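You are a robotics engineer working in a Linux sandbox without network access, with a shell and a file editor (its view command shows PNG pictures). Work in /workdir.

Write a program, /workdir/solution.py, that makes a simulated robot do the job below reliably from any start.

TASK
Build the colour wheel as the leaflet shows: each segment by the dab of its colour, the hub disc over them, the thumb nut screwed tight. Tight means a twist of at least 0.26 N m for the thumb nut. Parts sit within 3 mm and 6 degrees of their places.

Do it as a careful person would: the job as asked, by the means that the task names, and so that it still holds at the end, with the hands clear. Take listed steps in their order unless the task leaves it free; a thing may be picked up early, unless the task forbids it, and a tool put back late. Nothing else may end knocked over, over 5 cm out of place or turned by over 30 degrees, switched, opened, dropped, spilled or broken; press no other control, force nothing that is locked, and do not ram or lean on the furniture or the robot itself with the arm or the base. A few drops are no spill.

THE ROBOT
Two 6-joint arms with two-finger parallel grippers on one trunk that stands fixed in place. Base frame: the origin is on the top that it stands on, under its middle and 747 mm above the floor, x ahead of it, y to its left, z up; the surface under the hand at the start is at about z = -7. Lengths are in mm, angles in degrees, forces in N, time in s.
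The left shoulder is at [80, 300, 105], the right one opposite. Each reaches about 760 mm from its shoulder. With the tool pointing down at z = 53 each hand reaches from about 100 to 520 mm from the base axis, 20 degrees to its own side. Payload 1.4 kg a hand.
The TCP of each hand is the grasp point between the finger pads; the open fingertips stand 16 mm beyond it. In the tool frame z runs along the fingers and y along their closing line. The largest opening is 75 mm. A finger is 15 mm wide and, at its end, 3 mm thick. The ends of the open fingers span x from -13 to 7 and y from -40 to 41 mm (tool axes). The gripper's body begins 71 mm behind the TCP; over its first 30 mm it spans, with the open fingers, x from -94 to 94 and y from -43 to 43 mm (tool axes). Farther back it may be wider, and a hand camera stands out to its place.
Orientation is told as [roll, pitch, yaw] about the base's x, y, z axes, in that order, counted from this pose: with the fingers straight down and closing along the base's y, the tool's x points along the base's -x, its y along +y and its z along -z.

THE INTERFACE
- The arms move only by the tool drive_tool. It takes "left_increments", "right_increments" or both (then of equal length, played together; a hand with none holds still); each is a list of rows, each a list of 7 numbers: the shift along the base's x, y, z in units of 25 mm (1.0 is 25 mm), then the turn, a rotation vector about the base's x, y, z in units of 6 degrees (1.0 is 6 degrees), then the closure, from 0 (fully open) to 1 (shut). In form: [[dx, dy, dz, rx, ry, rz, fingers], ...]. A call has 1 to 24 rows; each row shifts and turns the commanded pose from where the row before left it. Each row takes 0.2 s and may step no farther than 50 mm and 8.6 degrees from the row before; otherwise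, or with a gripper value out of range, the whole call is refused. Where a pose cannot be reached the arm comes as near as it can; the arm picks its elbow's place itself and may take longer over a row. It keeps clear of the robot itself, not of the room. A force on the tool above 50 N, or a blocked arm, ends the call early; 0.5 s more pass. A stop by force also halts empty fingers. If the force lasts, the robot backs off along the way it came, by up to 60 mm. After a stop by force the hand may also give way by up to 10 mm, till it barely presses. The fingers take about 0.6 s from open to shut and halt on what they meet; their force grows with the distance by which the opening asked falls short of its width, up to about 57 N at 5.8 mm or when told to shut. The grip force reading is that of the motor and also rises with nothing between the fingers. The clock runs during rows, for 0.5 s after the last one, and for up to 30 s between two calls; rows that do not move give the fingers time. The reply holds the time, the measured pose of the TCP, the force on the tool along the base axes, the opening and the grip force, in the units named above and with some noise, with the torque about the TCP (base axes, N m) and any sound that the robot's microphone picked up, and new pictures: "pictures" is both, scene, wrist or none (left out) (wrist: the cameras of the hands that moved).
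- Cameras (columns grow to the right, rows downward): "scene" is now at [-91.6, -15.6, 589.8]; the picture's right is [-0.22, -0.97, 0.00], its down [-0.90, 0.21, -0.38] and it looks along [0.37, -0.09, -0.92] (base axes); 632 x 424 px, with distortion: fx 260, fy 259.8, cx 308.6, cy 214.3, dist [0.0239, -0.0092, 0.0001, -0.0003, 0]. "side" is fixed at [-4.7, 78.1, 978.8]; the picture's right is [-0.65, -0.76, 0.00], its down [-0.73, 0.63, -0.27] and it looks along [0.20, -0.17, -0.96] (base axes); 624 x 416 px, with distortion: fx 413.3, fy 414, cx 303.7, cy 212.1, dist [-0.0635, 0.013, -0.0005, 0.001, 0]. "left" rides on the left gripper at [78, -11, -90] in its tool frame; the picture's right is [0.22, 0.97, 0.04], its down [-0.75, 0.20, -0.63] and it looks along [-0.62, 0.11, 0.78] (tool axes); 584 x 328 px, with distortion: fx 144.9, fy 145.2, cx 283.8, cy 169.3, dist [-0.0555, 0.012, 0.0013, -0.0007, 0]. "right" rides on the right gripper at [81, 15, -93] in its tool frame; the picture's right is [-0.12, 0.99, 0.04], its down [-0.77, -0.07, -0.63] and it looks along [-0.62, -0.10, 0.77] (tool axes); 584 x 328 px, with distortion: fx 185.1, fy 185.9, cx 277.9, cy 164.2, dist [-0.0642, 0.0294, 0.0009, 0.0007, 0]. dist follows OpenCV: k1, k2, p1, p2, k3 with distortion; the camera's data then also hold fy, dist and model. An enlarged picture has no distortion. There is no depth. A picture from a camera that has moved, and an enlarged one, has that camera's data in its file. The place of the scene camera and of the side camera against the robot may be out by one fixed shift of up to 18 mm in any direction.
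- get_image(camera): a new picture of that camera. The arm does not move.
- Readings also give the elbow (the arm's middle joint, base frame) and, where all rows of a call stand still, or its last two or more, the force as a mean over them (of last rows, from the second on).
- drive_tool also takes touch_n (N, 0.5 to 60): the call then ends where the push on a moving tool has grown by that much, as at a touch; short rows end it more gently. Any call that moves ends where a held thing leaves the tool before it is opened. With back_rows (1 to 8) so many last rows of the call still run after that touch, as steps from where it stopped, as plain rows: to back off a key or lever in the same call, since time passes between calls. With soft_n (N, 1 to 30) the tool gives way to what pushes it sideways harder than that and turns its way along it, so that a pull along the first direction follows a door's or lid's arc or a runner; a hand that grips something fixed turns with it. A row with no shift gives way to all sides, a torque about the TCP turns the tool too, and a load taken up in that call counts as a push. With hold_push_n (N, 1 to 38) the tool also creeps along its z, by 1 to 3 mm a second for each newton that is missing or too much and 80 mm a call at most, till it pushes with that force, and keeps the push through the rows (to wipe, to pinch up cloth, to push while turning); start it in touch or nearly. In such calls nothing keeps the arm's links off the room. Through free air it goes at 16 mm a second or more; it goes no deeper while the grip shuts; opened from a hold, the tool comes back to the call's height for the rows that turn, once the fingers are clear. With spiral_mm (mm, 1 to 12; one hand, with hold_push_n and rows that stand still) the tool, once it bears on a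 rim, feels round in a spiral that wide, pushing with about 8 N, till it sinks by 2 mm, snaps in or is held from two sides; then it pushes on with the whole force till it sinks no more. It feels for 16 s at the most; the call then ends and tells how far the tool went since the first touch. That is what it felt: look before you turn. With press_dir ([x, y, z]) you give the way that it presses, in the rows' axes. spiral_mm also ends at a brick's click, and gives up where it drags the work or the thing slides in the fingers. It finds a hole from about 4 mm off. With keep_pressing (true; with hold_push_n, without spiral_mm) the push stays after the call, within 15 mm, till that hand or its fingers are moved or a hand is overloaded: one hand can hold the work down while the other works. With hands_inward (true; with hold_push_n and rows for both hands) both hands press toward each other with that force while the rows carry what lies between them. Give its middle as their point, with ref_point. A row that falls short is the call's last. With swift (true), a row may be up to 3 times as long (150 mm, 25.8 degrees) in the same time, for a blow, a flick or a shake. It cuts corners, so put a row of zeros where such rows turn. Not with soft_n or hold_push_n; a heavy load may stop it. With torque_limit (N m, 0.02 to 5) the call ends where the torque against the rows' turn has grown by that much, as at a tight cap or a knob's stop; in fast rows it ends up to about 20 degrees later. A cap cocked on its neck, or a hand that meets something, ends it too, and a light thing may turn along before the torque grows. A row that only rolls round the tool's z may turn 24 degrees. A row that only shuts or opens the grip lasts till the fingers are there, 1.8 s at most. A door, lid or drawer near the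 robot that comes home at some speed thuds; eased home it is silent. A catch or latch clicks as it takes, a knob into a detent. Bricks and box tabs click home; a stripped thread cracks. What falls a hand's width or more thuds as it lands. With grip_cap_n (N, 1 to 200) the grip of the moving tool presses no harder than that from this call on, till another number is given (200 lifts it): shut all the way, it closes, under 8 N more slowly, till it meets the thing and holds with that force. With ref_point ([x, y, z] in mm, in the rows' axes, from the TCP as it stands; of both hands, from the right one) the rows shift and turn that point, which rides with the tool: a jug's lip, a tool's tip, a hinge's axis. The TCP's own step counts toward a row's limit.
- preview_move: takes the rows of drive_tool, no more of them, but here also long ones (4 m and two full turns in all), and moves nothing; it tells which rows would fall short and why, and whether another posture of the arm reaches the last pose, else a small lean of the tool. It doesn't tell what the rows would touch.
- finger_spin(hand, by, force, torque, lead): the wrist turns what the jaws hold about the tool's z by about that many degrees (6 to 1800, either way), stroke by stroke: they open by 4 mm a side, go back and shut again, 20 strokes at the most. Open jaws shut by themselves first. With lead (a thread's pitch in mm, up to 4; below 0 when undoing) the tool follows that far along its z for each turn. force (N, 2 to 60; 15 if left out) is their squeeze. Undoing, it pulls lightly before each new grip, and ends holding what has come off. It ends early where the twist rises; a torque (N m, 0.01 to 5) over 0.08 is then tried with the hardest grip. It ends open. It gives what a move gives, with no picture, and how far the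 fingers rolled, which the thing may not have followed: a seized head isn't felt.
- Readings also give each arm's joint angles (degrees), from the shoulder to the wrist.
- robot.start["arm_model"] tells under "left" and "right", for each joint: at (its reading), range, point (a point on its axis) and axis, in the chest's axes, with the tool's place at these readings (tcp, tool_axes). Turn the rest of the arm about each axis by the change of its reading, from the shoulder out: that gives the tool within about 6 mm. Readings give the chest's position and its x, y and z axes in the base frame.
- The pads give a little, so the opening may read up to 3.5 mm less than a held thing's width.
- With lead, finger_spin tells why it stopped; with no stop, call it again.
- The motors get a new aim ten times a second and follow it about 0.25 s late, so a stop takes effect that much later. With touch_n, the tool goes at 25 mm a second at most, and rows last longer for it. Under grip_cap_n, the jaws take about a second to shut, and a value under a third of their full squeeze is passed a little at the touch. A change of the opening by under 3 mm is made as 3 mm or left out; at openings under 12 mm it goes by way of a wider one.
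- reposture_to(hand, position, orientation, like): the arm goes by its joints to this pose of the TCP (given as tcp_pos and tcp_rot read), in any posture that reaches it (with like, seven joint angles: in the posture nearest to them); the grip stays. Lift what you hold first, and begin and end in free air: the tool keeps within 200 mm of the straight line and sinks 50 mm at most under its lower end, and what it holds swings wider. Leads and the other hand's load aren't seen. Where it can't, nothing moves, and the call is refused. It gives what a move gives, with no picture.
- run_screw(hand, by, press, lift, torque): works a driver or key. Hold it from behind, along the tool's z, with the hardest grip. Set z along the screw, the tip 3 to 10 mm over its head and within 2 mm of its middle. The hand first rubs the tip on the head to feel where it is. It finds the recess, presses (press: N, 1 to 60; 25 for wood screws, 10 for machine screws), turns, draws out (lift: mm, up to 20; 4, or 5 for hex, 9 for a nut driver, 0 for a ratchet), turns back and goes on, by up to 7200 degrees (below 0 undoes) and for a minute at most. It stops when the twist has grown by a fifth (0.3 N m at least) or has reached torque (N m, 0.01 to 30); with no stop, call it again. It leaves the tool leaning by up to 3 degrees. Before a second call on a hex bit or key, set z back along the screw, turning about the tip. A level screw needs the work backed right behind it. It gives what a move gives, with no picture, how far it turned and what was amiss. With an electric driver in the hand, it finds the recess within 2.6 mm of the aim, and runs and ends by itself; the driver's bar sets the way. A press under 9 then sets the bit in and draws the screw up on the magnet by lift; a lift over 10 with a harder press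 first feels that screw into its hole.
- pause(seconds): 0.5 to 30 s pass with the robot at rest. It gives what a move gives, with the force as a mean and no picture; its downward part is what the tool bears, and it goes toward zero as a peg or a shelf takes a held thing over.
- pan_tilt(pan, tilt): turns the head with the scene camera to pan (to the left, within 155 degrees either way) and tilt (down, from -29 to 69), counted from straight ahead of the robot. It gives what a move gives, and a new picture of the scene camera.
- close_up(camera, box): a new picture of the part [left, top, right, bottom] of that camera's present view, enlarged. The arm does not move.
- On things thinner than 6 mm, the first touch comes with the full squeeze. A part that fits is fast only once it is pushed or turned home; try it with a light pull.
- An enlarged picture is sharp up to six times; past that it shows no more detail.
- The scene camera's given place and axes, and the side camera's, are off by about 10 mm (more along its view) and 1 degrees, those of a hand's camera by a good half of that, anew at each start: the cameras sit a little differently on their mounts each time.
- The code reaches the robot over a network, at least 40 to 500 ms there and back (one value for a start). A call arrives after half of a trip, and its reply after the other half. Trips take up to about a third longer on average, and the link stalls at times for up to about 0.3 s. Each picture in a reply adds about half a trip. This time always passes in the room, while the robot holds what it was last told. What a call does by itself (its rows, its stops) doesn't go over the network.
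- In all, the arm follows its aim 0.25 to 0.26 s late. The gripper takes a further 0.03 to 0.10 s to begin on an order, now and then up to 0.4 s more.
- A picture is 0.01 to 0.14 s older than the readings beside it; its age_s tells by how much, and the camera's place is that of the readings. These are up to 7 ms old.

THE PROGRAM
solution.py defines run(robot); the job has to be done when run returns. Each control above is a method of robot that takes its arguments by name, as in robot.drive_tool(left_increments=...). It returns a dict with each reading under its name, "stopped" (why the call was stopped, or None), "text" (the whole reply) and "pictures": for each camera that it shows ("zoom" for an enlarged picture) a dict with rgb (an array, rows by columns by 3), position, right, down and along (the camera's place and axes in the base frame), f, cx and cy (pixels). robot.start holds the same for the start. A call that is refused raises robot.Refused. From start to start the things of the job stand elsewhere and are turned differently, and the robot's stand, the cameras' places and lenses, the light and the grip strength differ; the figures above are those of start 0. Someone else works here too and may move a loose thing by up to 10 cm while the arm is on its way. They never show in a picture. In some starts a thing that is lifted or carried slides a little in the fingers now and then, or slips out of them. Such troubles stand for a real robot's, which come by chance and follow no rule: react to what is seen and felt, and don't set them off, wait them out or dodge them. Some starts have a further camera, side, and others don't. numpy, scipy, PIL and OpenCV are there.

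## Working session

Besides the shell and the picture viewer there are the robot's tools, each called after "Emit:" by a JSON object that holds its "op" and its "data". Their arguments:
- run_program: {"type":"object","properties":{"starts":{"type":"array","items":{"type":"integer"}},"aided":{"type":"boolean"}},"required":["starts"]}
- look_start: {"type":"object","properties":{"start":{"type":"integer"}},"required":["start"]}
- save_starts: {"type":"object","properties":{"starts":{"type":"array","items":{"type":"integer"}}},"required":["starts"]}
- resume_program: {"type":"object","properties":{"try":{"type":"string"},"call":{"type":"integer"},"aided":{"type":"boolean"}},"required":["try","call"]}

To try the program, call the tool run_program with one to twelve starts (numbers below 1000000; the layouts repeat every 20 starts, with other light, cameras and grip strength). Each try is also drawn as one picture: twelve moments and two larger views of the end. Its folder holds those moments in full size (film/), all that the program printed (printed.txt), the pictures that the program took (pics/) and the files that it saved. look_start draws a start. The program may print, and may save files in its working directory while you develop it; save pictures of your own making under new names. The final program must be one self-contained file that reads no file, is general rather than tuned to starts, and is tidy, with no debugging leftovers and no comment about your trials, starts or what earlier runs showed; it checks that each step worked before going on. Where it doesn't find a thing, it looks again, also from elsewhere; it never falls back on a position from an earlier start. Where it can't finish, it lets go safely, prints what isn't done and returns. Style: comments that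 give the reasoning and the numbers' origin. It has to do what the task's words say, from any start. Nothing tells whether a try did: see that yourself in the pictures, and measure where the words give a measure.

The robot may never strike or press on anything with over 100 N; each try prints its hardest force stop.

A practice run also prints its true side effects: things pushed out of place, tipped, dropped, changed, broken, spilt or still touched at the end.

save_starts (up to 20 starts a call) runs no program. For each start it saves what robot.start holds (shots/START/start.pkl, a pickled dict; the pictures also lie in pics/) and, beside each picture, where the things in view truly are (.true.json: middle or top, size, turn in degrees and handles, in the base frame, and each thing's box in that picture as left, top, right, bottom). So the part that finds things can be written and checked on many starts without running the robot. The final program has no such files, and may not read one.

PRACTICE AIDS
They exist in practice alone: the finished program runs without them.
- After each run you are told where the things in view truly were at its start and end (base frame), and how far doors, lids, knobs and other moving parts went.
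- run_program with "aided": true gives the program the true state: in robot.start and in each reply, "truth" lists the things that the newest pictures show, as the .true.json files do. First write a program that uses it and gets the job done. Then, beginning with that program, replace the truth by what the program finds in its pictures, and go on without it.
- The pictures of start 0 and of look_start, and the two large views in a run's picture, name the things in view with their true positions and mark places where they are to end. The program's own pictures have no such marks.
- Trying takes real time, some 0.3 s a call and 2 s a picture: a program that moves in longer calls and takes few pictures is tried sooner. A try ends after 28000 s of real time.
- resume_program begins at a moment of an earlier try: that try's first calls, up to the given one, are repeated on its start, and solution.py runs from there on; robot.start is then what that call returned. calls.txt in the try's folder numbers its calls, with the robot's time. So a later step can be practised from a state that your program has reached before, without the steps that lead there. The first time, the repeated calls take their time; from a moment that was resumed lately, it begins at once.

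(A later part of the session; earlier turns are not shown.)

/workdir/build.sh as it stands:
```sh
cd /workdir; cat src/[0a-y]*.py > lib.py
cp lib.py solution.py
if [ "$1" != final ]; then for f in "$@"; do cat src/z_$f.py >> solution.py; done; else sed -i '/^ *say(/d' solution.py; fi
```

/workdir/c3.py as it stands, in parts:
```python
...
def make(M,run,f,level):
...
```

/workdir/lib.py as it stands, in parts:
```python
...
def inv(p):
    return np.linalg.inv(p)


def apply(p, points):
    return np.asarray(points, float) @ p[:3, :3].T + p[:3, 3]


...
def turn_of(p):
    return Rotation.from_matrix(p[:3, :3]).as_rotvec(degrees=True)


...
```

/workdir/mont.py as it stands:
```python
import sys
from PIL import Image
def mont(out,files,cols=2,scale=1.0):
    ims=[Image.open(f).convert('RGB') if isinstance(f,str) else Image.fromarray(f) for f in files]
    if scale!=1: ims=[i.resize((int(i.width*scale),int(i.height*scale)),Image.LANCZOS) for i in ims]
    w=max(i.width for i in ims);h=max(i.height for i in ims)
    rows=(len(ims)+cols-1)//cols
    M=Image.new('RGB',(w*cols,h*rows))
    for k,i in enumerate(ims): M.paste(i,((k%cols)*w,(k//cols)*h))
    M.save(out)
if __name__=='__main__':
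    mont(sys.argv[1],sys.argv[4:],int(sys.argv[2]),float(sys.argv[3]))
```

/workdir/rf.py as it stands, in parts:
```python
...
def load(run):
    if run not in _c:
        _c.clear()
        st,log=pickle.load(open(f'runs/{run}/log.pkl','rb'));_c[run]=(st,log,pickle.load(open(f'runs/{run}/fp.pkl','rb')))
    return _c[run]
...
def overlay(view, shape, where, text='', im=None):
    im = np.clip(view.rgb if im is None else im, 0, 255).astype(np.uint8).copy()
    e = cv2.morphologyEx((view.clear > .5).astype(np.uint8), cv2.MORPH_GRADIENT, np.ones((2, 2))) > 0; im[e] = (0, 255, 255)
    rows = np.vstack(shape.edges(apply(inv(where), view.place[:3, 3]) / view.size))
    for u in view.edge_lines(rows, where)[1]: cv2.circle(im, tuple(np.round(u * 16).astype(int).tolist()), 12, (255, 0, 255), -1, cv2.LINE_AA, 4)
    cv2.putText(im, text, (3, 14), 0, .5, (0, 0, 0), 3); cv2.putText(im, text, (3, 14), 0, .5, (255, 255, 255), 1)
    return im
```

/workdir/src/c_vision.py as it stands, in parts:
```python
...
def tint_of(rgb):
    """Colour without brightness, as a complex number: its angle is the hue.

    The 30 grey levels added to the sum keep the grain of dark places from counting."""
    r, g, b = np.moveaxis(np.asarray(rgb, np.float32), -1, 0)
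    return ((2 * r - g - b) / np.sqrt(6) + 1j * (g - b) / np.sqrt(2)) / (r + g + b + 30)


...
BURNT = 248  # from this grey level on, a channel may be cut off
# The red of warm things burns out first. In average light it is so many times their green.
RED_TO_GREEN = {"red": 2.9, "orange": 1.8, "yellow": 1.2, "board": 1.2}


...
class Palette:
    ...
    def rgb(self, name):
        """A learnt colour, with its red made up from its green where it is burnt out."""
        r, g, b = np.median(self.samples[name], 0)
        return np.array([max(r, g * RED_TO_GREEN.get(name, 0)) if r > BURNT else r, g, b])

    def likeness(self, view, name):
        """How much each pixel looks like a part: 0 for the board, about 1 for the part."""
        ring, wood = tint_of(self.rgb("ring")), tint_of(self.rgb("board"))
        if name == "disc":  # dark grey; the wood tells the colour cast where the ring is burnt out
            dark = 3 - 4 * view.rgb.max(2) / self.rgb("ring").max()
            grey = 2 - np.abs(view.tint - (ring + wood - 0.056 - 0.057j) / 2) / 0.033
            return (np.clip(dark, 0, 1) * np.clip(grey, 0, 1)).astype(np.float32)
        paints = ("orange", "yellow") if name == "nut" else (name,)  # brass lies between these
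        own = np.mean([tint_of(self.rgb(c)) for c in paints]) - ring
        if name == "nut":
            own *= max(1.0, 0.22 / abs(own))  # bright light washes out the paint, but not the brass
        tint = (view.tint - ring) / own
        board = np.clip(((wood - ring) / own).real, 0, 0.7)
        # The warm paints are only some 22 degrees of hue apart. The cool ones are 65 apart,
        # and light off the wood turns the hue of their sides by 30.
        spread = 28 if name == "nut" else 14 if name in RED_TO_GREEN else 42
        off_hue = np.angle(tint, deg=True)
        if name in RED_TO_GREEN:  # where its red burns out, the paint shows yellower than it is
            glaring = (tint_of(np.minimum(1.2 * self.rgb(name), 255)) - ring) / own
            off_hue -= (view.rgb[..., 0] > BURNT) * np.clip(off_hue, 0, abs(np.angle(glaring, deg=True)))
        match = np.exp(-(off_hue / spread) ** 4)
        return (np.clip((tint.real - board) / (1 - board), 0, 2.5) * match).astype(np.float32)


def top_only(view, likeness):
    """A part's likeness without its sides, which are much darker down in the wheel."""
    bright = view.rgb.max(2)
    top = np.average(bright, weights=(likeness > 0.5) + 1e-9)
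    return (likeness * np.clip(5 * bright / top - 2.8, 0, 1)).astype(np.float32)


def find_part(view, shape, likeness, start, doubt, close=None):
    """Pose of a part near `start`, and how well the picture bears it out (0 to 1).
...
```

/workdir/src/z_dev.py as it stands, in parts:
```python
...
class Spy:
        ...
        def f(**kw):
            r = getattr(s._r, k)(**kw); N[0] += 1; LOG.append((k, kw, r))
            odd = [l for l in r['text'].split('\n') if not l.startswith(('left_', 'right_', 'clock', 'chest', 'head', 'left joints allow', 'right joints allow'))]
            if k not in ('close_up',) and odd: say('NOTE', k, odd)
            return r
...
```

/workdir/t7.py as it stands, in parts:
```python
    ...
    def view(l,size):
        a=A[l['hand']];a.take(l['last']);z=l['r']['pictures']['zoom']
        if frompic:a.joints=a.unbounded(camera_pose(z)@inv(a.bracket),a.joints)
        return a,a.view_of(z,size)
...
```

View /tmp/a.png

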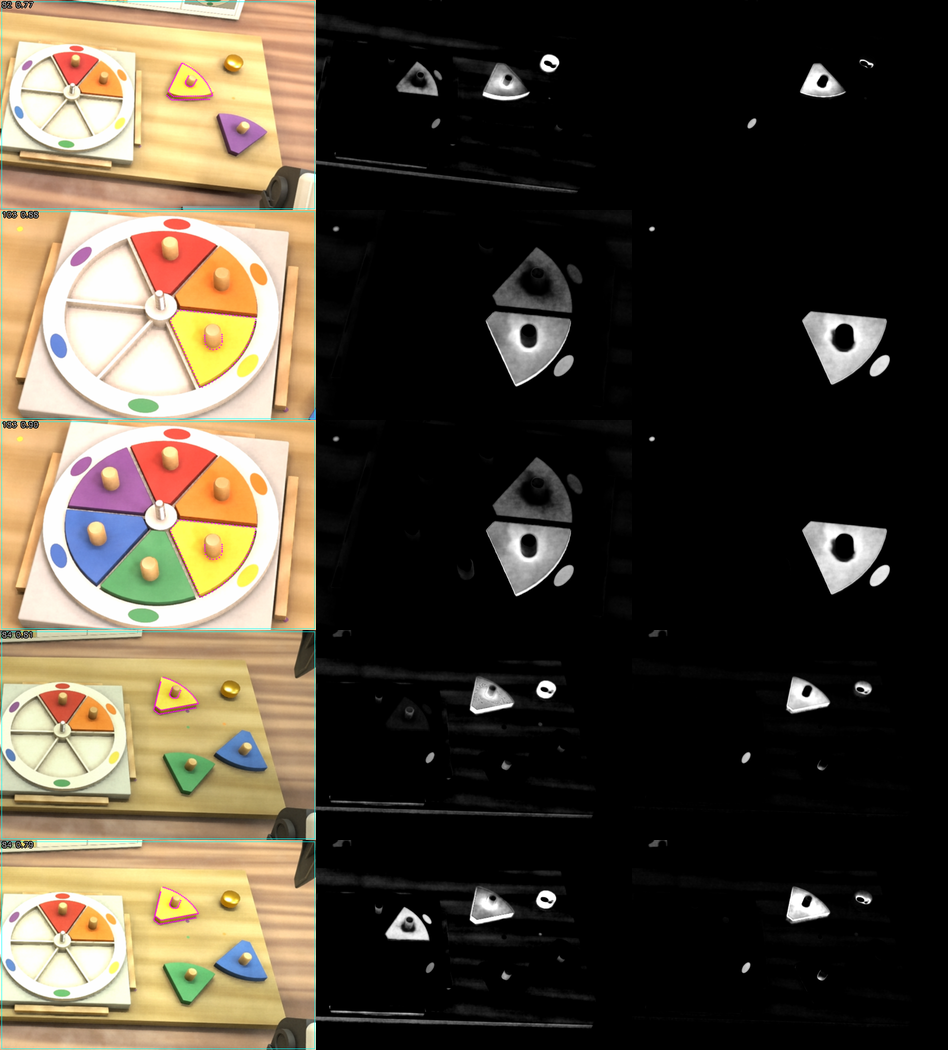

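```bash
cd /workdir && python - <<'E'
import pickle,numpy as np
np.set_printoptions(precision=2,suppress=True,linewidth=200)
P=pickle.load(open('/tmp/pal.pkl','rb'))
for c in('red','orange','yellow','board','ring'):
    ps=[p for p,_ in P.values() if p[c].max()<248]
    a=np.array([p[c] for p in ps]);k=np.array([p['green']+p['blue']+p['purple'] for p in ps]);u=np.array([p['purple'] for p in ps])
    q=[0,10,50,90,100]
    print(c,len(a),len(P),np.percentile(a[:,0]/a[:,1],q),np.percentile(a[:,0]/a[:,1]/(k[:,0]/k[:,1]),q),np.percentile(a[:,0]/a[:,1]/(u[:,0]/u[:,1]),q))
print(np.sort([p['yellow'][0] for p,_ in P.values()]).round()[-90:])
print([(k,p['orange'].round().tolist(),p['yellow'].round().tolist()) for k,(p,_) in P.items() if p['orange'][1]>165])
E
```

```text
red 202 204 [2.41 2.58 2.9  3.33 3.71] [2.66 2.93 3.41 3.88 4.46] [1.65 1.71 1.89 2.05 2.21]
orange 165 204 [1.5  1.63 1.84 2.07 2.3 ] [1.64 1.86 2.16 2.43 2.75] [0.98 1.08 1.2  1.29 1.35]
yellow 184 204 [1.03 1.12 1.22 1.32 1.43] [1.2  1.31 1.42 1.54 1.66] [0.7  0.75 0.79 0.83 0.87]
board 203 204 [1.07 1.13 1.21 1.3  1.39] [1.25 1.33 1.41 1.49 1.59] [0.74 0.76 0.78 0.81 0.84]
ring 179 204 [0.92 0.98 1.04 1.13 1.23] [1.06 1.15 1.23 1.29 1.38] [0.63 0.65 0.68 0.71 0.73]
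[223. 224. 224. 224. 224. 225. 225. 225. 225. 226. 226. 226. 226. 228. 228. 229. 229. 229. 229. 230. 230. 230. 230. 231. 231. 231. 231. 232. 232. 233. 233. 233. 233. 233. 233. 233. 233. 234. 234.
 234. 235. 237. 237. 238. 238. 238. 238. 239. 239. 239. 240. 240. 241. 241. 242. 242. 244. 244. 245. 246. 246. 246. 246. 246. 247. 247. 247. 248. 248. 248. 249. 251. 251. 251. 252. 252. 253. 253.
 254. 254. 254. 254. 254. 255. 255. 255. 255. 255. 255. 255.]
[((36, 'right'), [253.0, 170.0, 88.0], [246.0, 222.0, 83.0]), ((417761, 'right'), [255.0, 166.0, 75.0], [255.0, 221.0, 59.0]), ((53020, 'right'), [255.0, 222.0, 117.0], [254.0, 254.0, 87.0])]
```

```bash
cd /workdir && python - <<'E'
s=open('src/c_vision.py').read()
s=s.replace('''# The red of warm things burns out first. In average light it is so many times their green.
RED_TO_GREEN = {"red": 2.9, "orange": 1.8, "yellow": 1.2, "board": 1.2}
''','''# Red over green of the warm things, as a multiple of the purple paint's: no colour cast changes it.
REDNESS = {"red": 1.9, "orange": 1.2, "yellow": 0.78, "board": 0.78}
''')
s=s.replace('''        r, g, b = np.median(self.samples[name], 0)
        return np.array([max(r, g * RED_TO_GREEN.get(name, 0)) if r > BURNT else r, g, b])
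''','''        rgb, purple = (np.median(self.samples[key], 0) for key in (name, "purple"))
        if rgb[0] > BURNT:
            rgb[0] = max(rgb[0], rgb[1] * REDNESS.get(name, 0) * purple[0] / purple[1])
        return rgb
''')
s=s.replace('''        spread = 28 if name == "nut" else 14 if name in RED_TO_GREEN else 42
        off_hue = np.angle(tint, deg=True)
        if name in RED_TO_GREEN:  # where its red burns out, the paint shows yellower than it is
            glaring = (tint_of(np.minimum(1.2 * self.rgb(name), 255)) - ring) / own
            off_hue -= (view.rgb[..., 0] > BURNT) * np.clip(off_hue, 0, abs(np.angle(glaring, deg=True)))
''','''        spread = 28 if name == "nut" else 14 if name in REDNESS else 42
        off_hue = np.angle(tint, deg=True)
        if name in REDNESS:
            # A pixel whose red is burnt out is redder than it shows. So it may show as yellow
            # as the paint would in a fifth more light, but hardly redder than the paint.
            glaring = np.angle((tint_of(np.minimum(1.2 * self.rgb(name), 255)) - ring) / own, deg=True)
            beyond = np.maximum(off_hue - abs(glaring), 0) + np.maximum(-2 * off_hue, 0)
            off_hue = np.where(view.rgb[..., 0] > BURNT, beyond, off_hue)
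''')
open('src/c_vision.py','w').write(s)
E
sh build.sh dev; time python c3.py 023,020,026 0,120,135,155 red,orange,yellow old,new
```

```text
red 0 old 217 sup 0.98 d90 0.01 {}
red 0 new 217 sup 0.98 d90 0.01 {}
red 120 old 217 sup 0.98 d90 0.05 {}
red 120 new 217 sup 0.98 d90 0.05 {}
red 135 old 217 sup 0.98 d90 0.10 {'held': 1}
red 135 new 217 sup 0.98 d90 0.10 {'held': 1}
red 155 old 217 sup 0.97 d90 0.22 {'seat': 1}
red 155 new 217 sup 0.97 d90 0.24 {'seat': 1}
orange 0 old 220 sup 0.97 d90 0.02 {}
orange 0 new 220 sup 0.97 d90 0.03 {'hover': 5}
orange 120 old 220 sup 0.97 d90 0.15 {'hover': 1}
orange 120 new 220 sup 0.97 d90 0.22 {'hover': 5}
orange 135 old 220 sup 0.87 d90 0.48 {'hover': 6, 'near': 6, 'held': 9}
orange 135 new 220 sup 0.97 d90 0.38 {'hover': 7}
orange 155 old 220 sup 0.76 d90 4.63 {'near': 18, 'hover': 14, 'held': 15, 'survey2': 12}
orange 155 new 220 sup 0.95 d90 1.40 {'hover': 9, 'survey2': 11, 'seat': 1, 'survey': 1}
yellow 0 old 187 sup 0.98 d90 0.01 {}
yellow 0 new 187 sup 0.98 d90 0.01 {'seat': 1}
yellow 120 old 187 sup 0.96 d90 0.22 {'near': 1, 'held': 4, 'survey2': 1, 'hover': 1}
yellow 120 new 187 sup 0.98 d90 0.13 {'seat': 1, 'survey2': 1, 'hover': 1}
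yellow 135 old 187 sup 0.94 d90 0.35 {'near': 1, 'held': 5, 'survey2': 1, 'hover': 1}
yellow 135 new 187 sup 0.98 d90 0.21 {'seat': 1, 'survey2': 1, 'hover': 1}
yellow 155 old 187 sup 0.96 d90 0.45 {'held': 2}
yellow 155 new 187 sup 0.96 d90 0.40 {'survey': 2, 'seat': 2, 'survey2': 1, 'held': 1, 'hover': 1}
real	4m29.941s
user	8m22.697s
sys	0m5.418s
```

```bash
cd /workdir && cat > c4.py <<'E'
from c3 import *
from mont import mont
R=pickle.load(open('/tmp/c3.pkl','rb'));ims=[];done=set()
for r in R:
    if r[5]=='new' and (r[7]<.6 or r[8]>1.5) and eval(sys.argv[1]) and r[:2] not in done:
        run,i=r[:2];f=load(run)[2][i];done.add(r[:2])
        v,sh,p,lk,cam=make(L,run,f,r[4]);w,s=find_part(v,sh,lk,f['start'],*f['a'],**f['k'])
        print(*r[:5],np.round(r[6:],2),p.samples[r[2]][0].round() if r[2] in p.samples else '',p.rgb(r[2]).round() if r[2] in p.samples else '')
        g=lambda l:np.clip(np.dstack([l]*3)*200,0,255).astype(np.uint8)
        if len(ims)<30: ims+=[overlay(v,sh,f['out'][0],f"logged {f['out'][1]:.2f}"),overlay(v,sh,w,f"{f['n']} {s:.2f}"),g(lk)]
mont('/tmp/a.png',ims,6,.45)
E
rm -f /tmp/a.png; python c4.py 'r[4]<150'
```

```text
023_start88 51 yellow seat 0 [0.87 0.91 2.07] [254. 226.  82.] [297. 226.  82.]
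023_start93 12 red held 135 [0.97 0.87 1.56] [254. 104. 108.] [286. 104. 108.]
020_start72 22 orange hover 135 [0.9  0.88 3.05] [254. 223. 101.] [403. 223. 101.]
020_start72 36 yellow survey2 120 [0.91 0.84 3.59] [224. 208.  73.] [224. 208.  73.]
020_start74 25 orange hover 135 [0.87 0.75 1.57] [254. 212. 145.] [381. 212. 145.]
026_start2313 24 yellow hover 120 [0.92 0.92 1.71] [254. 254.  91.] [308. 254.  91.]
026_start53020 19 orange hover 0 [0.85 0.9  4.21] [254. 222. 117.] [379. 222. 117.]
026_start53020 36 orange hover 0 [0.97 0.88 2.22] [254. 222. 117.] [379. 222. 117.]
026_start53020 44 orange hover 0 [0.85 0.9  2.7 ] [254. 222. 117.] [379. 222. 117.]
026_start53020 76 orange hover 0 [0.95 0.88 6.66] [254. 222. 117.] [379. 222. 117.]
026_start53020 84 orange hover 0 [0.89 0.83 4.3 ] [254. 222. 117.] [379. 222. 117.]
```

View /tmp/a.png

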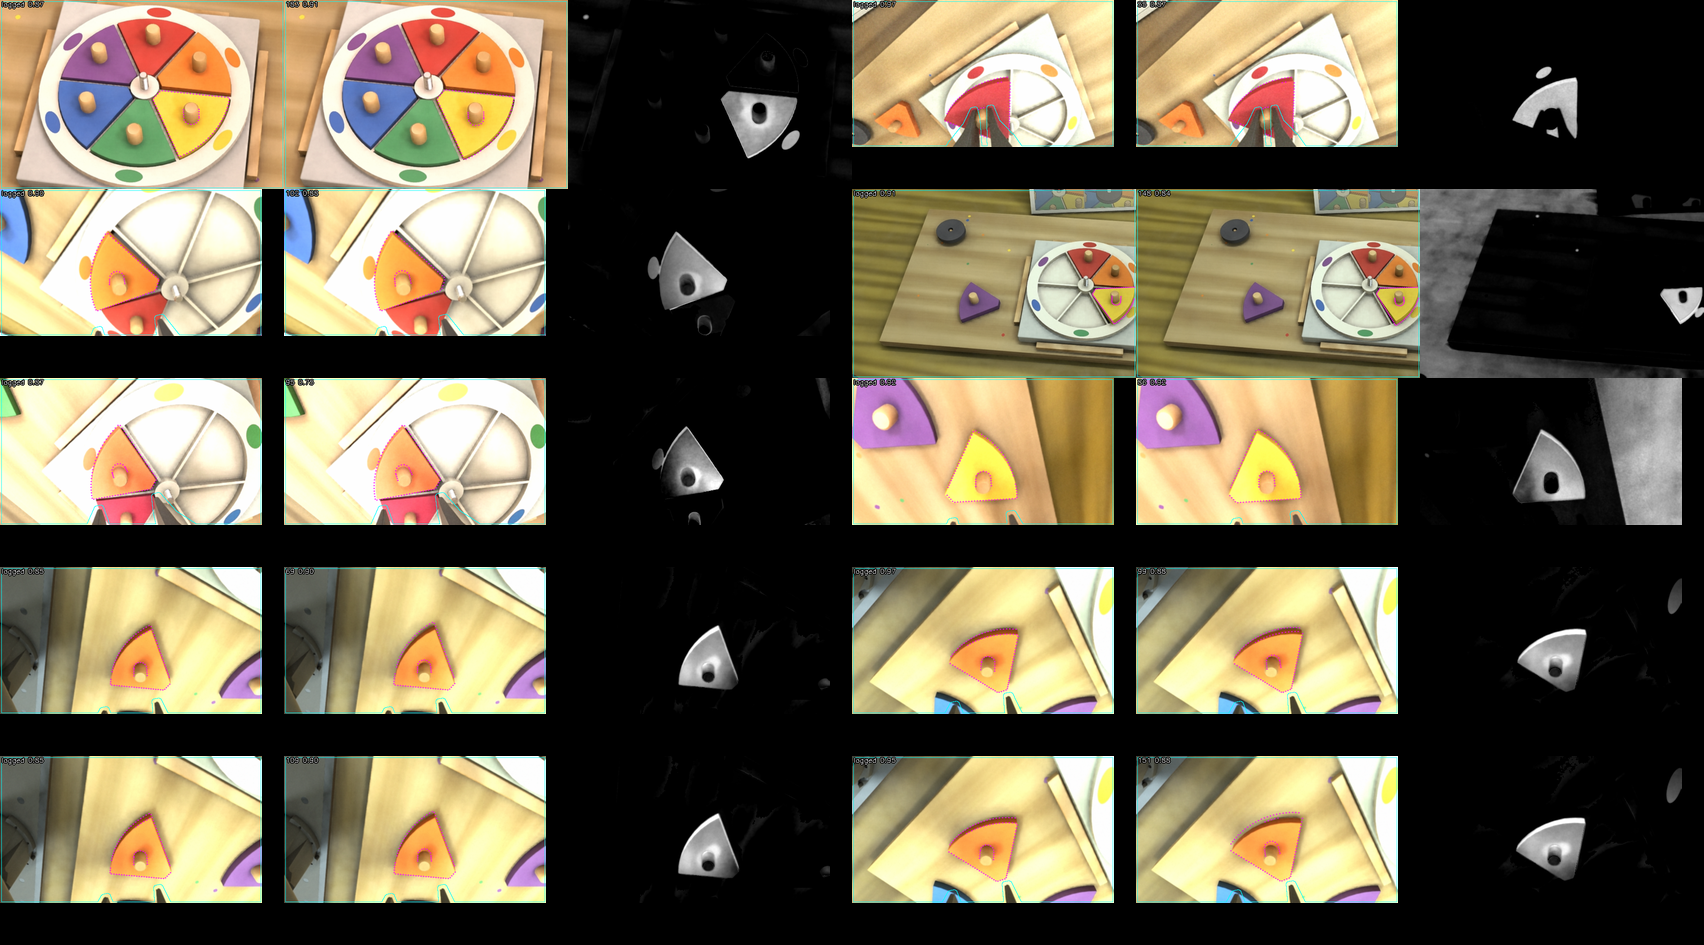

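```bash
cd /workdir && python - <<'E'
s=open('src/c_vision.py').read()
a=s.index('        paints = ("orange", "yellow") if name == "nut"');b=s.index('def top_only')
s=s[:a]+'''        if name == "nut":  # brass lies between these paints; bright light washes them out, but not it
            own = (tint_of(self.rgb("orange")) + tint_of(self.rgb("yellow"))) / 2 - ring
            own *= max(1.0, 0.22 / abs(own))
        else:
            # A pixel whose red is burnt out is compared with the paint in as much light as its
            # green tells. A part gets at most a fifth more light than its dab.
            paint = self.rgb(name)
            glaring = np.minimum(paint * np.minimum(view.rgb[..., 1:2] / paint[1], 1.2), 255)
            own = tint_of(np.where(view.rgb[..., :1] > BURNT, glaring, paint)) - ring
        tint = (view.tint - ring) / own
        board = np.clip(((wood - ring) / own).real, 0, 0.7)
        # The warm paints are only some 22 degrees of hue apart. The cool ones are 65 apart,
        # and light off the wood turns the hue of their sides by 30.
        spread = 28 if name == "nut" else 14 if name in REDNESS else 42
        match = np.exp(-(np.angle(tint, deg=True) / spread) ** 4)
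        return (np.clip((tint.real - board) / (1 - board), 0, 2.5) * match).astype(np.float32)


'''+s[b:]
open('src/c_vision.py','w').write(s)
E
sh build.sh dev; time python c3.py 023,020,026 0,120,135,155 red,orange,yellow new; rm -f /tmp/a.png; python c4.py 'r[4]<150'
```

```text
red 0 new 217 sup 0.98 d90 0.01 {}
red 120 new 217 sup 0.98 d90 0.05 {}
red 135 new 217 sup 0.98 d90 0.09 {'held': 1}
red 155 new 217 sup 0.98 d90 0.23 {'survey2': 1}
orange 0 new 220 sup 0.98 d90 0.03 {'survey2': 2, 'hover': 2}
orange 120 new 220 sup 0.98 d90 0.23 {'survey2': 2, 'hover': 2}
orange 135 new 220 sup 0.97 d90 0.37 {'survey2': 3, 'hover': 2}
orange 155 new 220 sup 0.96 d90 0.61 {'survey2': 9, 'hover': 3}
yellow 0 new 187 sup 0.98 d90 0.01 {}
yellow 120 new 187 sup 0.98 d90 0.13 {'near': 1, 'survey2': 1, 'hover': 1}
yellow 135 new 187 sup 0.98 d90 0.21 {'survey2': 1, 'held': 1, 'hover': 1}
yellow 155 new 187 sup 0.97 d90 0.39 {'seat': 2, 'survey2': 1, 'held': 1, 'hover': 1}
023_start93 12 red held 135 [0.97 0.88 1.55] [254. 104. 108.] [286. 104. 108.]
023_start93 28 yellow near 120 [0.94 0.99 1.5 ] [254. 253.  89.] [285. 253.  89.]
020_start72 21 orange survey2 135 [0.89 0.9  1.85] [244. 149.  64.] [244. 149.  64.]
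020_start72 36 yellow survey2 120 [0.91 0.84 3.59] [224. 208.  73.] [224. 208.  73.]
020_start72 39 yellow held 135 [0.9  0.87 1.51] [254. 254. 101.] [300. 254. 101.]
020_start74 21 orange survey2 0 [0.72 0.79 3.92] [254. 150.  96.] [271. 150.  96.]
020_start74 22 orange survey2 0 [0.77 0.8  4.  ] [254. 150.  96.] [271. 150.  96.]
026_start2313 24 yellow hover 120 [0.92 0.93 1.78] [254. 254.  91.] [308. 254.  91.]
026_start53020 36 orange hover 0 [0.97 0.87 2.21] [254. 222. 117.] [379. 222. 117.]
026_start53020 76 orange hover 0 [0.95 0.87 6.67] [254. 222. 117.] [379. 222. 117.]
real	2m39.331s
user	4m53.551s
sys	0m5.722s
```

```bash
cd /workdir && sed -i "s/ims,6,.45/ims,3,.8/" c4.py; rm -f /tmp/a.png; python c4.py 'r[4]==0 and r[1]!=22'
```

```text
020_start74 21 orange survey2 0 [0.72 0.79 3.92] [254. 150.  96.] [271. 150.  96.]
026_start53020 36 orange hover 0 [0.97 0.87 2.21] [254. 222. 117.] [379. 222. 117.]
026_start53020 76 orange hover 0 [0.95 0.87 6.67] [254. 222. 117.] [379. 222. 117.]
```

View /tmp/a.png

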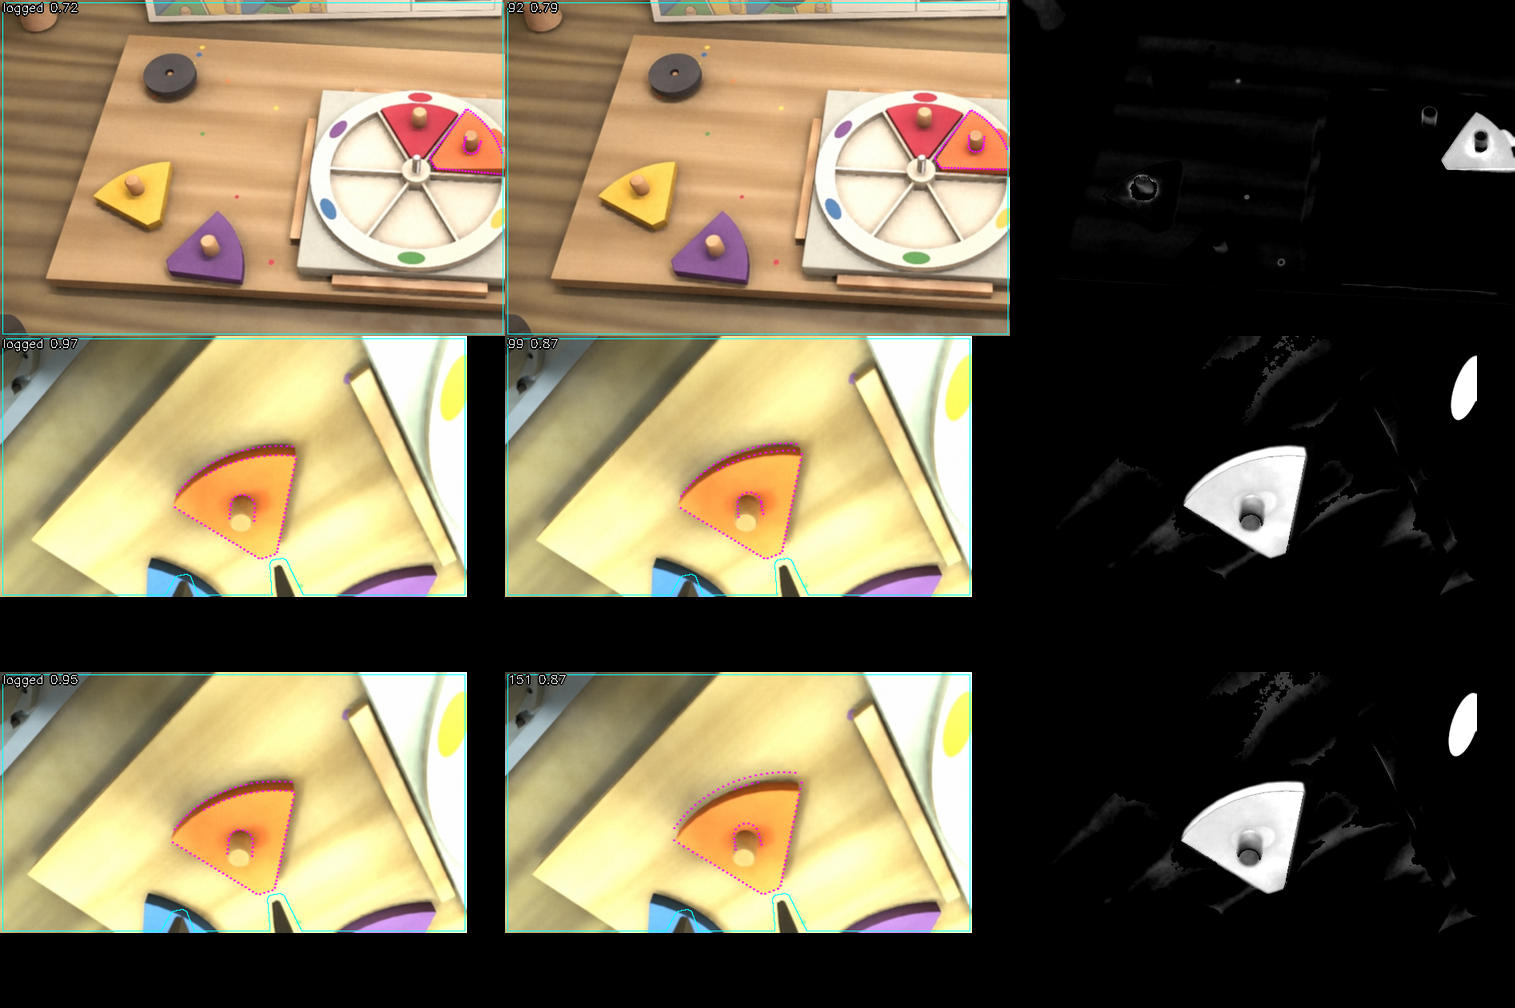

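```bash
cd /workdir && sed -n '/^class Segment/,/^class Disc/p' src/b_shapes.py | head -70; cat > c5.py <<'E'
from c3 import *
from mont import mont
ims=[]
for run,i in (('026_start53020',36),('026_start53020',76)):
    f=load(run)[2][i]
    v,sh,p,lk,cam=make(L,run,f,0)
    fit=L.fit_pose
    def spy(view,shape,first,*a):
        w,s=fit(view,shape,first,*a);print(a[1:3],a[-1],round(s,2),apply(first,sh.middle)-apply(f['start'],sh.middle),apply(w,sh.middle)-apply(f['start'],sh.middle),turn_of(w@inv(f['start'])))
        if not a[-1]: ims.append(overlay(v,sh,first,'first')[80:240,150:330])
        ims.append(overlay(v,sh,w,'')[80:240,150:330]);return w,s
    L.fit_pose=spy;find_part(v,sh,lk,f['start'],*f['a'],**f['k']);L.fit_pose=fit
    print('logged',apply(f['out'][0],sh.middle)-apply(f['start'],sh.middle))
mont('/tmp/a.png',ims,9,1.1)
E
rm -f /tmp/a.png; python c5.py
```

```text
class Segment:
    """A `sunk` one lies in the wheel, which hides the foot of its sides."""
    middle = np.array([50.0, 0, SEG_THICK])
    handle = np.array([KNOB_X, 0, SEG_THICK + 2.5])
    rest_z, width, waist = 0.0, 2 * KNOB_R, SEG_THICK / 2
    opening = width + 20
    look_alike = (0, 120, 240)  # it is nearly an equilateral triangle

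    def __init__(self, sunk=False):
        self.sunk = sunk
        (cx, cy), (tx, ty) = SEG_CORNER, SEG_TIP
        half = np.degrees(np.arctan2(cy, cx))
        self.foot = np.vstack([line((tx, -ty), (cx, -cy), 0, 22),
                               arc(SEG_R, 0, 26, span=(-half, half)),
                               line((cx, cy), (tx, ty), 0, 22), line((tx, ty), (tx, -ty), 0, 4)])
        knob = arc(KNOB_R, SEG_THICK, 12, (KNOB_X, 0))
        self.solids = [np.vstack([self.foot, raised(self.foot, SEG_THICK)])[:, :3],
                       np.vstack([knob, raised(knob, KNOB_Z - SEG_THICK)])[:, :3]]

    def edges(self, eye, shaded=False):
        outline, inner = prism(self.foot, SEG_THICK, eye, shaded or self.sunk)
        root = arc(KNOB_R, SEG_THICK, 16, (KNOB_X, 0))
        knob = [root[facing(root, eye) > 0],
                flanks(KNOB_R, SEG_THICK + 2, KNOB_Z - 3, eye, 4, (KNOB_X, 0))]
        return outline, np.vstack(knob if self.sunk else knob + [inner])


class Disc:
(4, array([ 7,  7, 13,  8,  8,  8])) False 0.87 [ 11.02  -6.84 -18.06] [ 12.44  -8.6  -21.66] [-2.91  2.92 -1.07]
(4, array([ 7,  7, 13,  8,  8,  8])) True 0.85 [ 11.02  -6.84 -18.06] [  7.56  -5.29 -15.17] [-5.06  2.91 -1.43]
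(4, array([ 7,  7, 13,  8,  8,  8])) False 0.53 [  8.09  -4.44 -16.99] [  6.02  -5.15 -14.44] [  2.82   0.82 120.73]
(4, array([ 7,  7, 13,  8,  8,  8])) True 0.55 [  8.09  -4.44 -16.99] [ 0.58 -1.27 -8.64] [  0.85   5.25 120.3 ]
(4, array([ 7,  7, 13,  8,  8,  8])) False 0.56 [  7.13  -8.32 -16.1 ] [  5.38  -8.16 -14.59] [   5.15   -1.82 -120.31]
(4, array([ 7,  7, 13,  8,  8,  8])) True 0.54 [  7.13  -8.32 -16.1 ] [  1.52  -5.23 -11.6 ] [   3.12  -11.48 -119.59]
logged [ 12.19  -9.35 -20.01]
(4, array([ 7,  7, 13,  8,  8,  8])) False 0.83 [ 10.84  -7.26 -17.26] [ 12.67  -9.24 -21.87] [-2.64  3.06 -1.2 ]
(4, array([ 7,  7, 13,  8,  8,  8])) True 0.87 [ 10.84  -7.26 -17.26] [  7.72  -5.84 -15.19] [-4.81  2.83 -1.45]
(4, array([ 7,  7, 13,  8,  8,  8])) False 0.64 [  8.62  -5.46 -18.51] [  8.59  -6.32 -21.44] [ -2.66   6.97 119.48]
(4, array([ 7,  7, 13,  8,  8,  8])) True 0.58 [  8.62  -5.46 -18.51] [ 0.95 -1.71 -9.28] [ -0.02   7.95 119.96]
(4, array([ 7,  7, 13,  8,  8,  8])) False 0.61 [  7.22  -8.62 -15.77] [  6.04  -8.68 -15.55] [   3.19   -3.07 -121.1 ]
(4, array([ 7,  7, 13,  8,  8,  8])) True 0.55 [  7.22  -8.62 -15.77] [ 0.9  -4.8  -9.62] [   1.88  -10.48 -120.42]
logged [ 12.44  -9.92 -20.31]
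```

View /tmp/a.png

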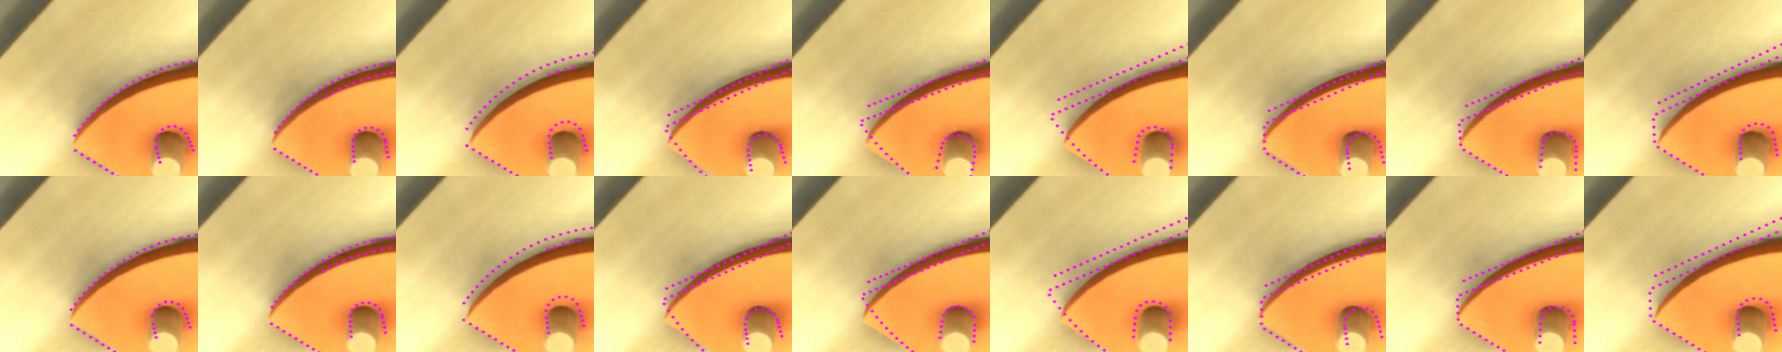

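```bash
cd /workdir && time python c3.py 023,022 0,55,145 green,blue,purple,disc,nut new; python c3.py 023 55 red,orange,yellow new
```

```text
green 0 new 140 sup 0.99 d90 0.00 {}
green 55 new 140 sup 0.99 d90 0.05 {}
green 145 new 140 sup 0.99 d90 0.10 {}
blue 0 new 140 sup 0.99 d90 0.01 {}
blue 55 new 140 sup 0.99 d90 0.04 {}
blue 145 new 140 sup 0.99 d90 0.11 {}
purple 0 new 140 sup 0.99 d90 0.01 {}
purple 55 new 140 sup 0.99 d90 0.05 {}
purple 145 new 140 sup 0.99 d90 0.08 {}
disc 0 new 126 sup 0.96 d90 0.00 {}
disc 55 new 126 sup 0.95 d90 0.02 {}
disc 145 new 126 sup 0.97 d90 0.03 {}
nut 0 new 285 sup 0.90 d90 0.02 {}
nut 55 new 285 sup 0.88 d90 0.12 {'survey2': 4, 'near': 2}
nut 145 new 285 sup 0.89 d90 0.79 {'survey2': 24, 'survey': 1}
red 55 new 86 sup 0.98 d90 0.03 {}
orange 55 new 84 sup 0.99 d90 0.04 {}
yellow 55 new 85 sup 0.98 d90 0.04 {'near': 1}
real	2m9.437s
user	4m2.813s
sys	0m4.359s
```

Emit:
{"op": "run_program", "data": {"starts": [53020,417761], "aided": true}}

```text
start 53020: the program ran to its end; ended at 485 s after 299 calls; force stops 0; side effects: none; picture: runs/028_start53020/film.png
truly, at the start (base frame, mm): red segment middle [231.0, 219.0, 28.0], turned -137.0 degrees; orange segment middle [205.0, -246.0, 28.0], turned 78.0 degrees; yellow segment middle [295.0, 146.0, 28.0], turned -172.0 degrees; green segment middle [192.0, 118.0, 28.0], turned 90.0 degrees; blue segment middle [240.0, -341.0, 28.0], turned 9.0 degrees; purple segment middle [335.0, -204.0, 28.0], turned 84.0 degrees; hub disc middle [332.0, 210.0, 24.0], turned -104.0 degrees; thumb nut middle [373.0, -279.0, 23.0], turned 117.0 degrees; colour wheel leaflet middle [549.0, -89.0, 116.0], turned -82.0 degrees; colour wheel work board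 middle [267.0, -52.0, 10.0], turned -86.0 degrees; colour wheel frame middle [238.0, -54.0, 38.0], turned -86.0 degrees; round wax brush middle [37.0, -496.0, 72.0], turned 108.0 degrees
truly, at the end (base frame, mm): red segment middle [286.0, -50.0, 45.0], turned -86.0 degrees; orange segment middle [265.0, -91.0, 45.0], turned -146.0 degrees; yellow segment middle [219.0, -94.0, 45.0], turned 154.0 degrees; green segment middle [193.0, -56.0, 45.0], turned 94.0 degrees; blue segment middle [214.0, -14.0, 45.0], turned 34.0 degrees; purple segment middle [260.0, -10.0, 45.0], turned -26.0 degrees; hub disc middle [239.0, -52.0, 47.0], turned -151.0 degrees; thumb nut middle [239.0, -53.0, 61.0], turned 26.0 degrees; round wax brush middle [37.0, -496.0, 72.0], turned 108.0 degrees; colour wheel frame middle [239.0, -53.0, 38.0], turned -86.0 degrees; colour wheel work board middle [267.0, -52.0, 10.0], turned -86.0 degrees; colour wheel leaflet middle [549.0, -89.0, 116.0], turned -82.0 degrees
The wheel is built, with a twist of 0.45 N m on the thumb nut.

start 417761: the program ran to its end; ended at 560 s after 337 calls; force stops 0; side effects: none; picture: runs/028_start417761/film.png
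truly, at the start (base frame, mm): red segment middle [330.0, 199.0, 31.0], turned -140.0 degrees; orange segment middle [358.0, -269.0, 31.0], turned 95.0 degrees; yellow segment middle [257.0, -347.0, 31.0], turned -107.0 degrees; green segment middle [390.0, 95.0, 31.0], turned -130.0 degrees; blue segment middle [250.0, 126.0, 31.0], turned 150.0 degrees; purple segment middle [256.0, -246.0, 31.0], turned -20.0 degrees; hub disc middle [440.0, 173.0, 27.0], turned -154.0 degrees; thumb nut middle [404.0, -350.0, 26.0], turned 177.0 degrees; colour wheel work board middle [338.0, -80.0, 13.0], turned -94.0 degrees; colour wheel frame middle [309.0, -78.0, 41.0], turned -94.0 degrees; round wax brush middle [645.0, -452.0, 75.0], turned -39.0 degrees; colour wheel leaflet middle [619.0, -93.0, 126.0], turned -99.0 degrees
truly, at the end (base frame, mm): red segment middle [356.0, -83.0, 48.0], turned -95.0 degrees; orange segment middle [328.0, -120.0, 48.0], turned -155.0 degrees; yellow segment middle [281.0, -116.0, 48.0], turned 145.0 degrees; green segment middle [263.0, -74.0, 48.0], turned 85.0 degrees; blue segment middle [289.0, -36.0, 48.0], turned 25.0 degrees; purple segment middle [337.0, -40.0, 48.0], turned -35.0 degrees; hub disc middle [308.0, -78.0, 50.0], turned 30.0 degrees; thumb nut middle [309.0, -78.0, 64.0], turned 71.0 degrees; colour wheel frame middle [309.0, -78.0, 41.0], turned -95.0 degrees; colour wheel work board middle [338.0, -80.0, 13.0], turned -94.0 degrees; round wax brush middle [645.0, -452.0, 75.0], turned -39.0 degrees
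Looking again: the fingers don't get to the yellow segment.
The wheel is built, with a twist of 0.44 N m on the thumb nut.
```

Emit:
{"op": "save_starts", "data": {"starts": [4000,4001,4002,4003,4004,4005,4006,4007,4008,4009,4010,4011,4012,4013,4014,4015,4016,4017,4018,4019]}}

```text
shots/4000: start.pkl, pics/000_scene.true.json, pics/000_right.true.json, pics/000_left.true.json, pics/000_side.true.json
shots/4001: start.pkl, pics/000_scene.true.json, pics/000_right.true.json, pics/000_left.true.json, pics/000_side.true.json
shots/4002: start.pkl, pics/000_scene.true.json, pics/000_right.true.json, pics/000_left.true.json, pics/000_side.true.json
shots/4003: start.pkl, pics/000_scene.true.json, pics/000_right.true.json, pics/000_left.true.json, pics/000_side.true.json
shots/4004: start.pkl, pics/000_scene.true.json, pics/000_right.true.json, pics/000_left.true.json, pics/000_side.true.json
shots/4005: start.pkl, pics/000_scene.true.json, pics/000_right.true.json, pics/000_left.true.json, pics/000_side.true.json
shots/4006: start.pkl, pics/000_scene.true.json, pics/000_right.true.json, pics/000_left.true.json, pics/000_side.true.json
shots/4007: start.pkl, pics/000_scene.true.json, pics/000_right.true.json, pics/000_left.true.json, pics/000_side.true.json
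shots/4008: start.pkl, pics/000_scene.true.json, pics/000_right.true.json, pics/000_left.true.json, pics/000_side.true.json
shots/4009: start.pkl, pics/000_scene.true.json, pics/000_right.true.json, pics/000_left.true.json, pics/000_side.true.json
shots/4010: start.pkl, pics/000_scene.true.json, pics/000_right.true.json, pics/000_left.true.json, pics/000_side.true.json
shots/4011: start.pkl, pics/000_scene.true.json, pics/000_right.true.json, pics/000_left.true.json, pics/000_side.true.json
shots/4012: start.pkl, pics/000_scene.true.json, pics/000_right.true.json, pics/000_left.true.json, pics/000_side.true.json
shots/4013: start.pkl, pics/000_scene.true.json, pics/000_right.true.json, pics/000_left.true.json, pics/000_side.true.json
shots/4014: start.pkl, pics/000_scene.true.json, pics/000_right.true.json, pics/000_left.true.json, pics/000_side.true.json
shots/4015: start.pkl, pics/000_scene.true.json, pics/000_right.true.json, pics/000_left.true.json, pics/000_side.true.json
shots/4016: start.pkl, pics/000_scene.true.json, pics/000_right.true.json, pics/000_left.true.json, pics/000_side.true.json
shots/4017: start.pkl, pics/000_scene.true.json, pics/000_right.true.json, pics/000_left.true.json, pics/000_side.true.json
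shots/4018: start.pkl, pics/000_scene.true.json, pics/000_right.true.json, pics/000_left.true.json, pics/000_side.true.json
shots/4019: start.pkl, pics/000_scene.true.json, pics/000_right.true.json, pics/000_left.true.json, pics/000_side.true.json
```

Emit:
{"op": "save_starts", "data": {"starts": [4020,4021,4022,4023,4024,4025,4026,4027,4028,4029,4030,4031,4032,4033,4034,4035,4036,4037,4038,4039]}}

```text
shots/4020: start.pkl, pics/000_scene.true.json, pics/000_right.true.json, pics/000_left.true.json, pics/000_side.true.json
shots/4021: start.pkl, pics/000_scene.true.json, pics/000_right.true.json, pics/000_left.true.json, pics/000_side.true.json
shots/4022: start.pkl, pics/000_scene.true.json, pics/000_right.true.json, pics/000_left.true.json, pics/000_side.true.json
shots/4023: start.pkl, pics/000_scene.true.json, pics/000_right.true.json, pics/000_left.true.json, pics/000_side.true.json
shots/4024: start.pkl, pics/000_scene.true.json, pics/000_right.true.json, pics/000_left.true.json, pics/000_side.true.json
shots/4025: start.pkl, pics/000_scene.true.json, pics/000_right.true.json, pics/000_left.true.json, pics/000_side.true.json
shots/4026: start.pkl, pics/000_scene.true.json, pics/000_right.true.json, pics/000_left.true.json, pics/000_side.true.json
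shots/4027: start.pkl, pics/000_scene.true.json, pics/000_right.true.json, pics/000_left.true.json, pics/000_side.true.json
shots/4028: start.pkl, pics/000_scene.true.json, pics/000_right.true.json, pics/000_left.true.json, pics/000_side.true.json
shots/4029: start.pkl, pics/000_scene.true.json, pics/000_right.true.json, pics/000_left.true.json, pics/000_side.true.json
shots/4030: start.pkl, pics/000_scene.true.json, pics/000_right.true.json, pics/000_left.true.json, pics/000_side.true.json
shots/4031: start.pkl, pics/000_scene.true.json, pics/000_right.true.json, pics/000_left.true.json, pics/000_side.true.json
shots/4032: start.pkl, pics/000_scene.true.json, pics/000_right.true.json, pics/000_left.true.json, pics/000_side.true.json
shots/4033: start.pkl, pics/000_scene.true.json, pics/000_right.true.json, pics/000_left.true.json, pics/000_side.true.json
shots/4034: start.pkl, pics/000_scene.true.json, pics/000_right.true.json, pics/000_left.true.json, pics/000_side.true.json
shots/4035: start.pkl, pics/000_scene.true.json, pics/000_right.true.json, pics/000_left.true.json, pics/000_side.true.json
shots/4036: start.pkl, pics/000_scene.true.json, pics/000_right.true.json, pics/000_left.true.json, pics/000_side.true.json
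shots/4037: start.pkl, pics/000_scene.true.json, pics/000_right.true.json, pics/000_left.true.json, pics/000_side.true.json
shots/4038: start.pkl, pics/000_scene.true.json, pics/000_right.true.json, pics/000_left.true.json, pics/000_side.true.json
shots/4039: start.pkl, pics/000_scene.true.json, pics/000_right.true.json, pics/000_left.true.json, pics/000_side.true.json
```

Emit:
{"op": "save_starts", "data": {"starts": [4040,4041,4042,4043,4044,4045,4046,4047,4048,4049,4050,4051,4052,4053,4054,4055,4056,4057,4058,4059]}}

```text
shots/4040: start.pkl, pics/000_scene.true.json, pics/000_right.true.json, pics/000_left.true.json, pics/000_side.true.json
shots/4041: start.pkl, pics/000_scene.true.json, pics/000_right.true.json, pics/000_left.true.json, pics/000_side.true.json
shots/4042: start.pkl, pics/000_scene.true.json, pics/000_right.true.json, pics/000_left.true.json, pics/000_side.true.json
shots/4043: start.pkl, pics/000_scene.true.json, pics/000_right.true.json, pics/000_left.true.json, pics/000_side.true.json
shots/4044: start.pkl, pics/000_scene.true.json, pics/000_right.true.json, pics/000_left.true.json, pics/000_side.true.json
shots/4045: start.pkl, pics/000_scene.true.json, pics/000_right.true.json, pics/000_left.true.json, pics/000_side.true.json
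shots/4046: start.pkl, pics/000_scene.true.json, pics/000_right.true.json, pics/000_left.true.json, pics/000_side.true.json
shots/4047: start.pkl, pics/000_scene.true.json, pics/000_right.true.json, pics/000_left.true.json, pics/000_side.true.json
shots/4048: start.pkl, pics/000_scene.true.json, pics/000_right.true.json, pics/000_left.true.json, pics/000_side.true.json
shots/4049: start.pkl, pics/000_scene.true.json, pics/000_right.true.json, pics/000_left.true.json, pics/000_side.true.json
shots/4050: start.pkl, pics/000_scene.true.json, pics/000_right.true.json, pics/000_left.true.json, pics/000_side.true.json
shots/4051: start.pkl, pics/000_scene.true.json, pics/000_right.true.json, pics/000_left.true.json, pics/000_side.true.json
shots/4052: start.pkl, pics/000_scene.true.json, pics/000_right.true.json, pics/000_left.true.json, pics/000_side.true.json
shots/4053: start.pkl, pics/000_scene.true.json, pics/000_right.true.json, pics/000_left.true.json, pics/000_side.true.json
shots/4054: start.pkl, pics/000_scene.true.json, pics/000_right.true.json, pics/000_left.true.json, pics/000_side.true.json
shots/4055: start.pkl, pics/000_scene.true.json, pics/000_right.true.json, pics/000_left.true.json, pics/000_side.true.json
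shots/4056: start.pkl, pics/000_scene.true.json, pics/000_right.true.json, pics/000_left.true.json, pics/000_side.true.json
shots/4057: start.pkl, pics/000_scene.true.json, pics/000_right.true.json, pics/000_left.true.json, pics/000_side.true.json
shots/4058: start.pkl, pics/000_scene.true.json, pics/000_right.true.json, pics/000_left.true.json, pics/000_side.true.json
shots/4059: start.pkl, pics/000_scene.true.json, pics/000_right.true.json, pics/000_left.true.json, pics/000_side.true.json
```

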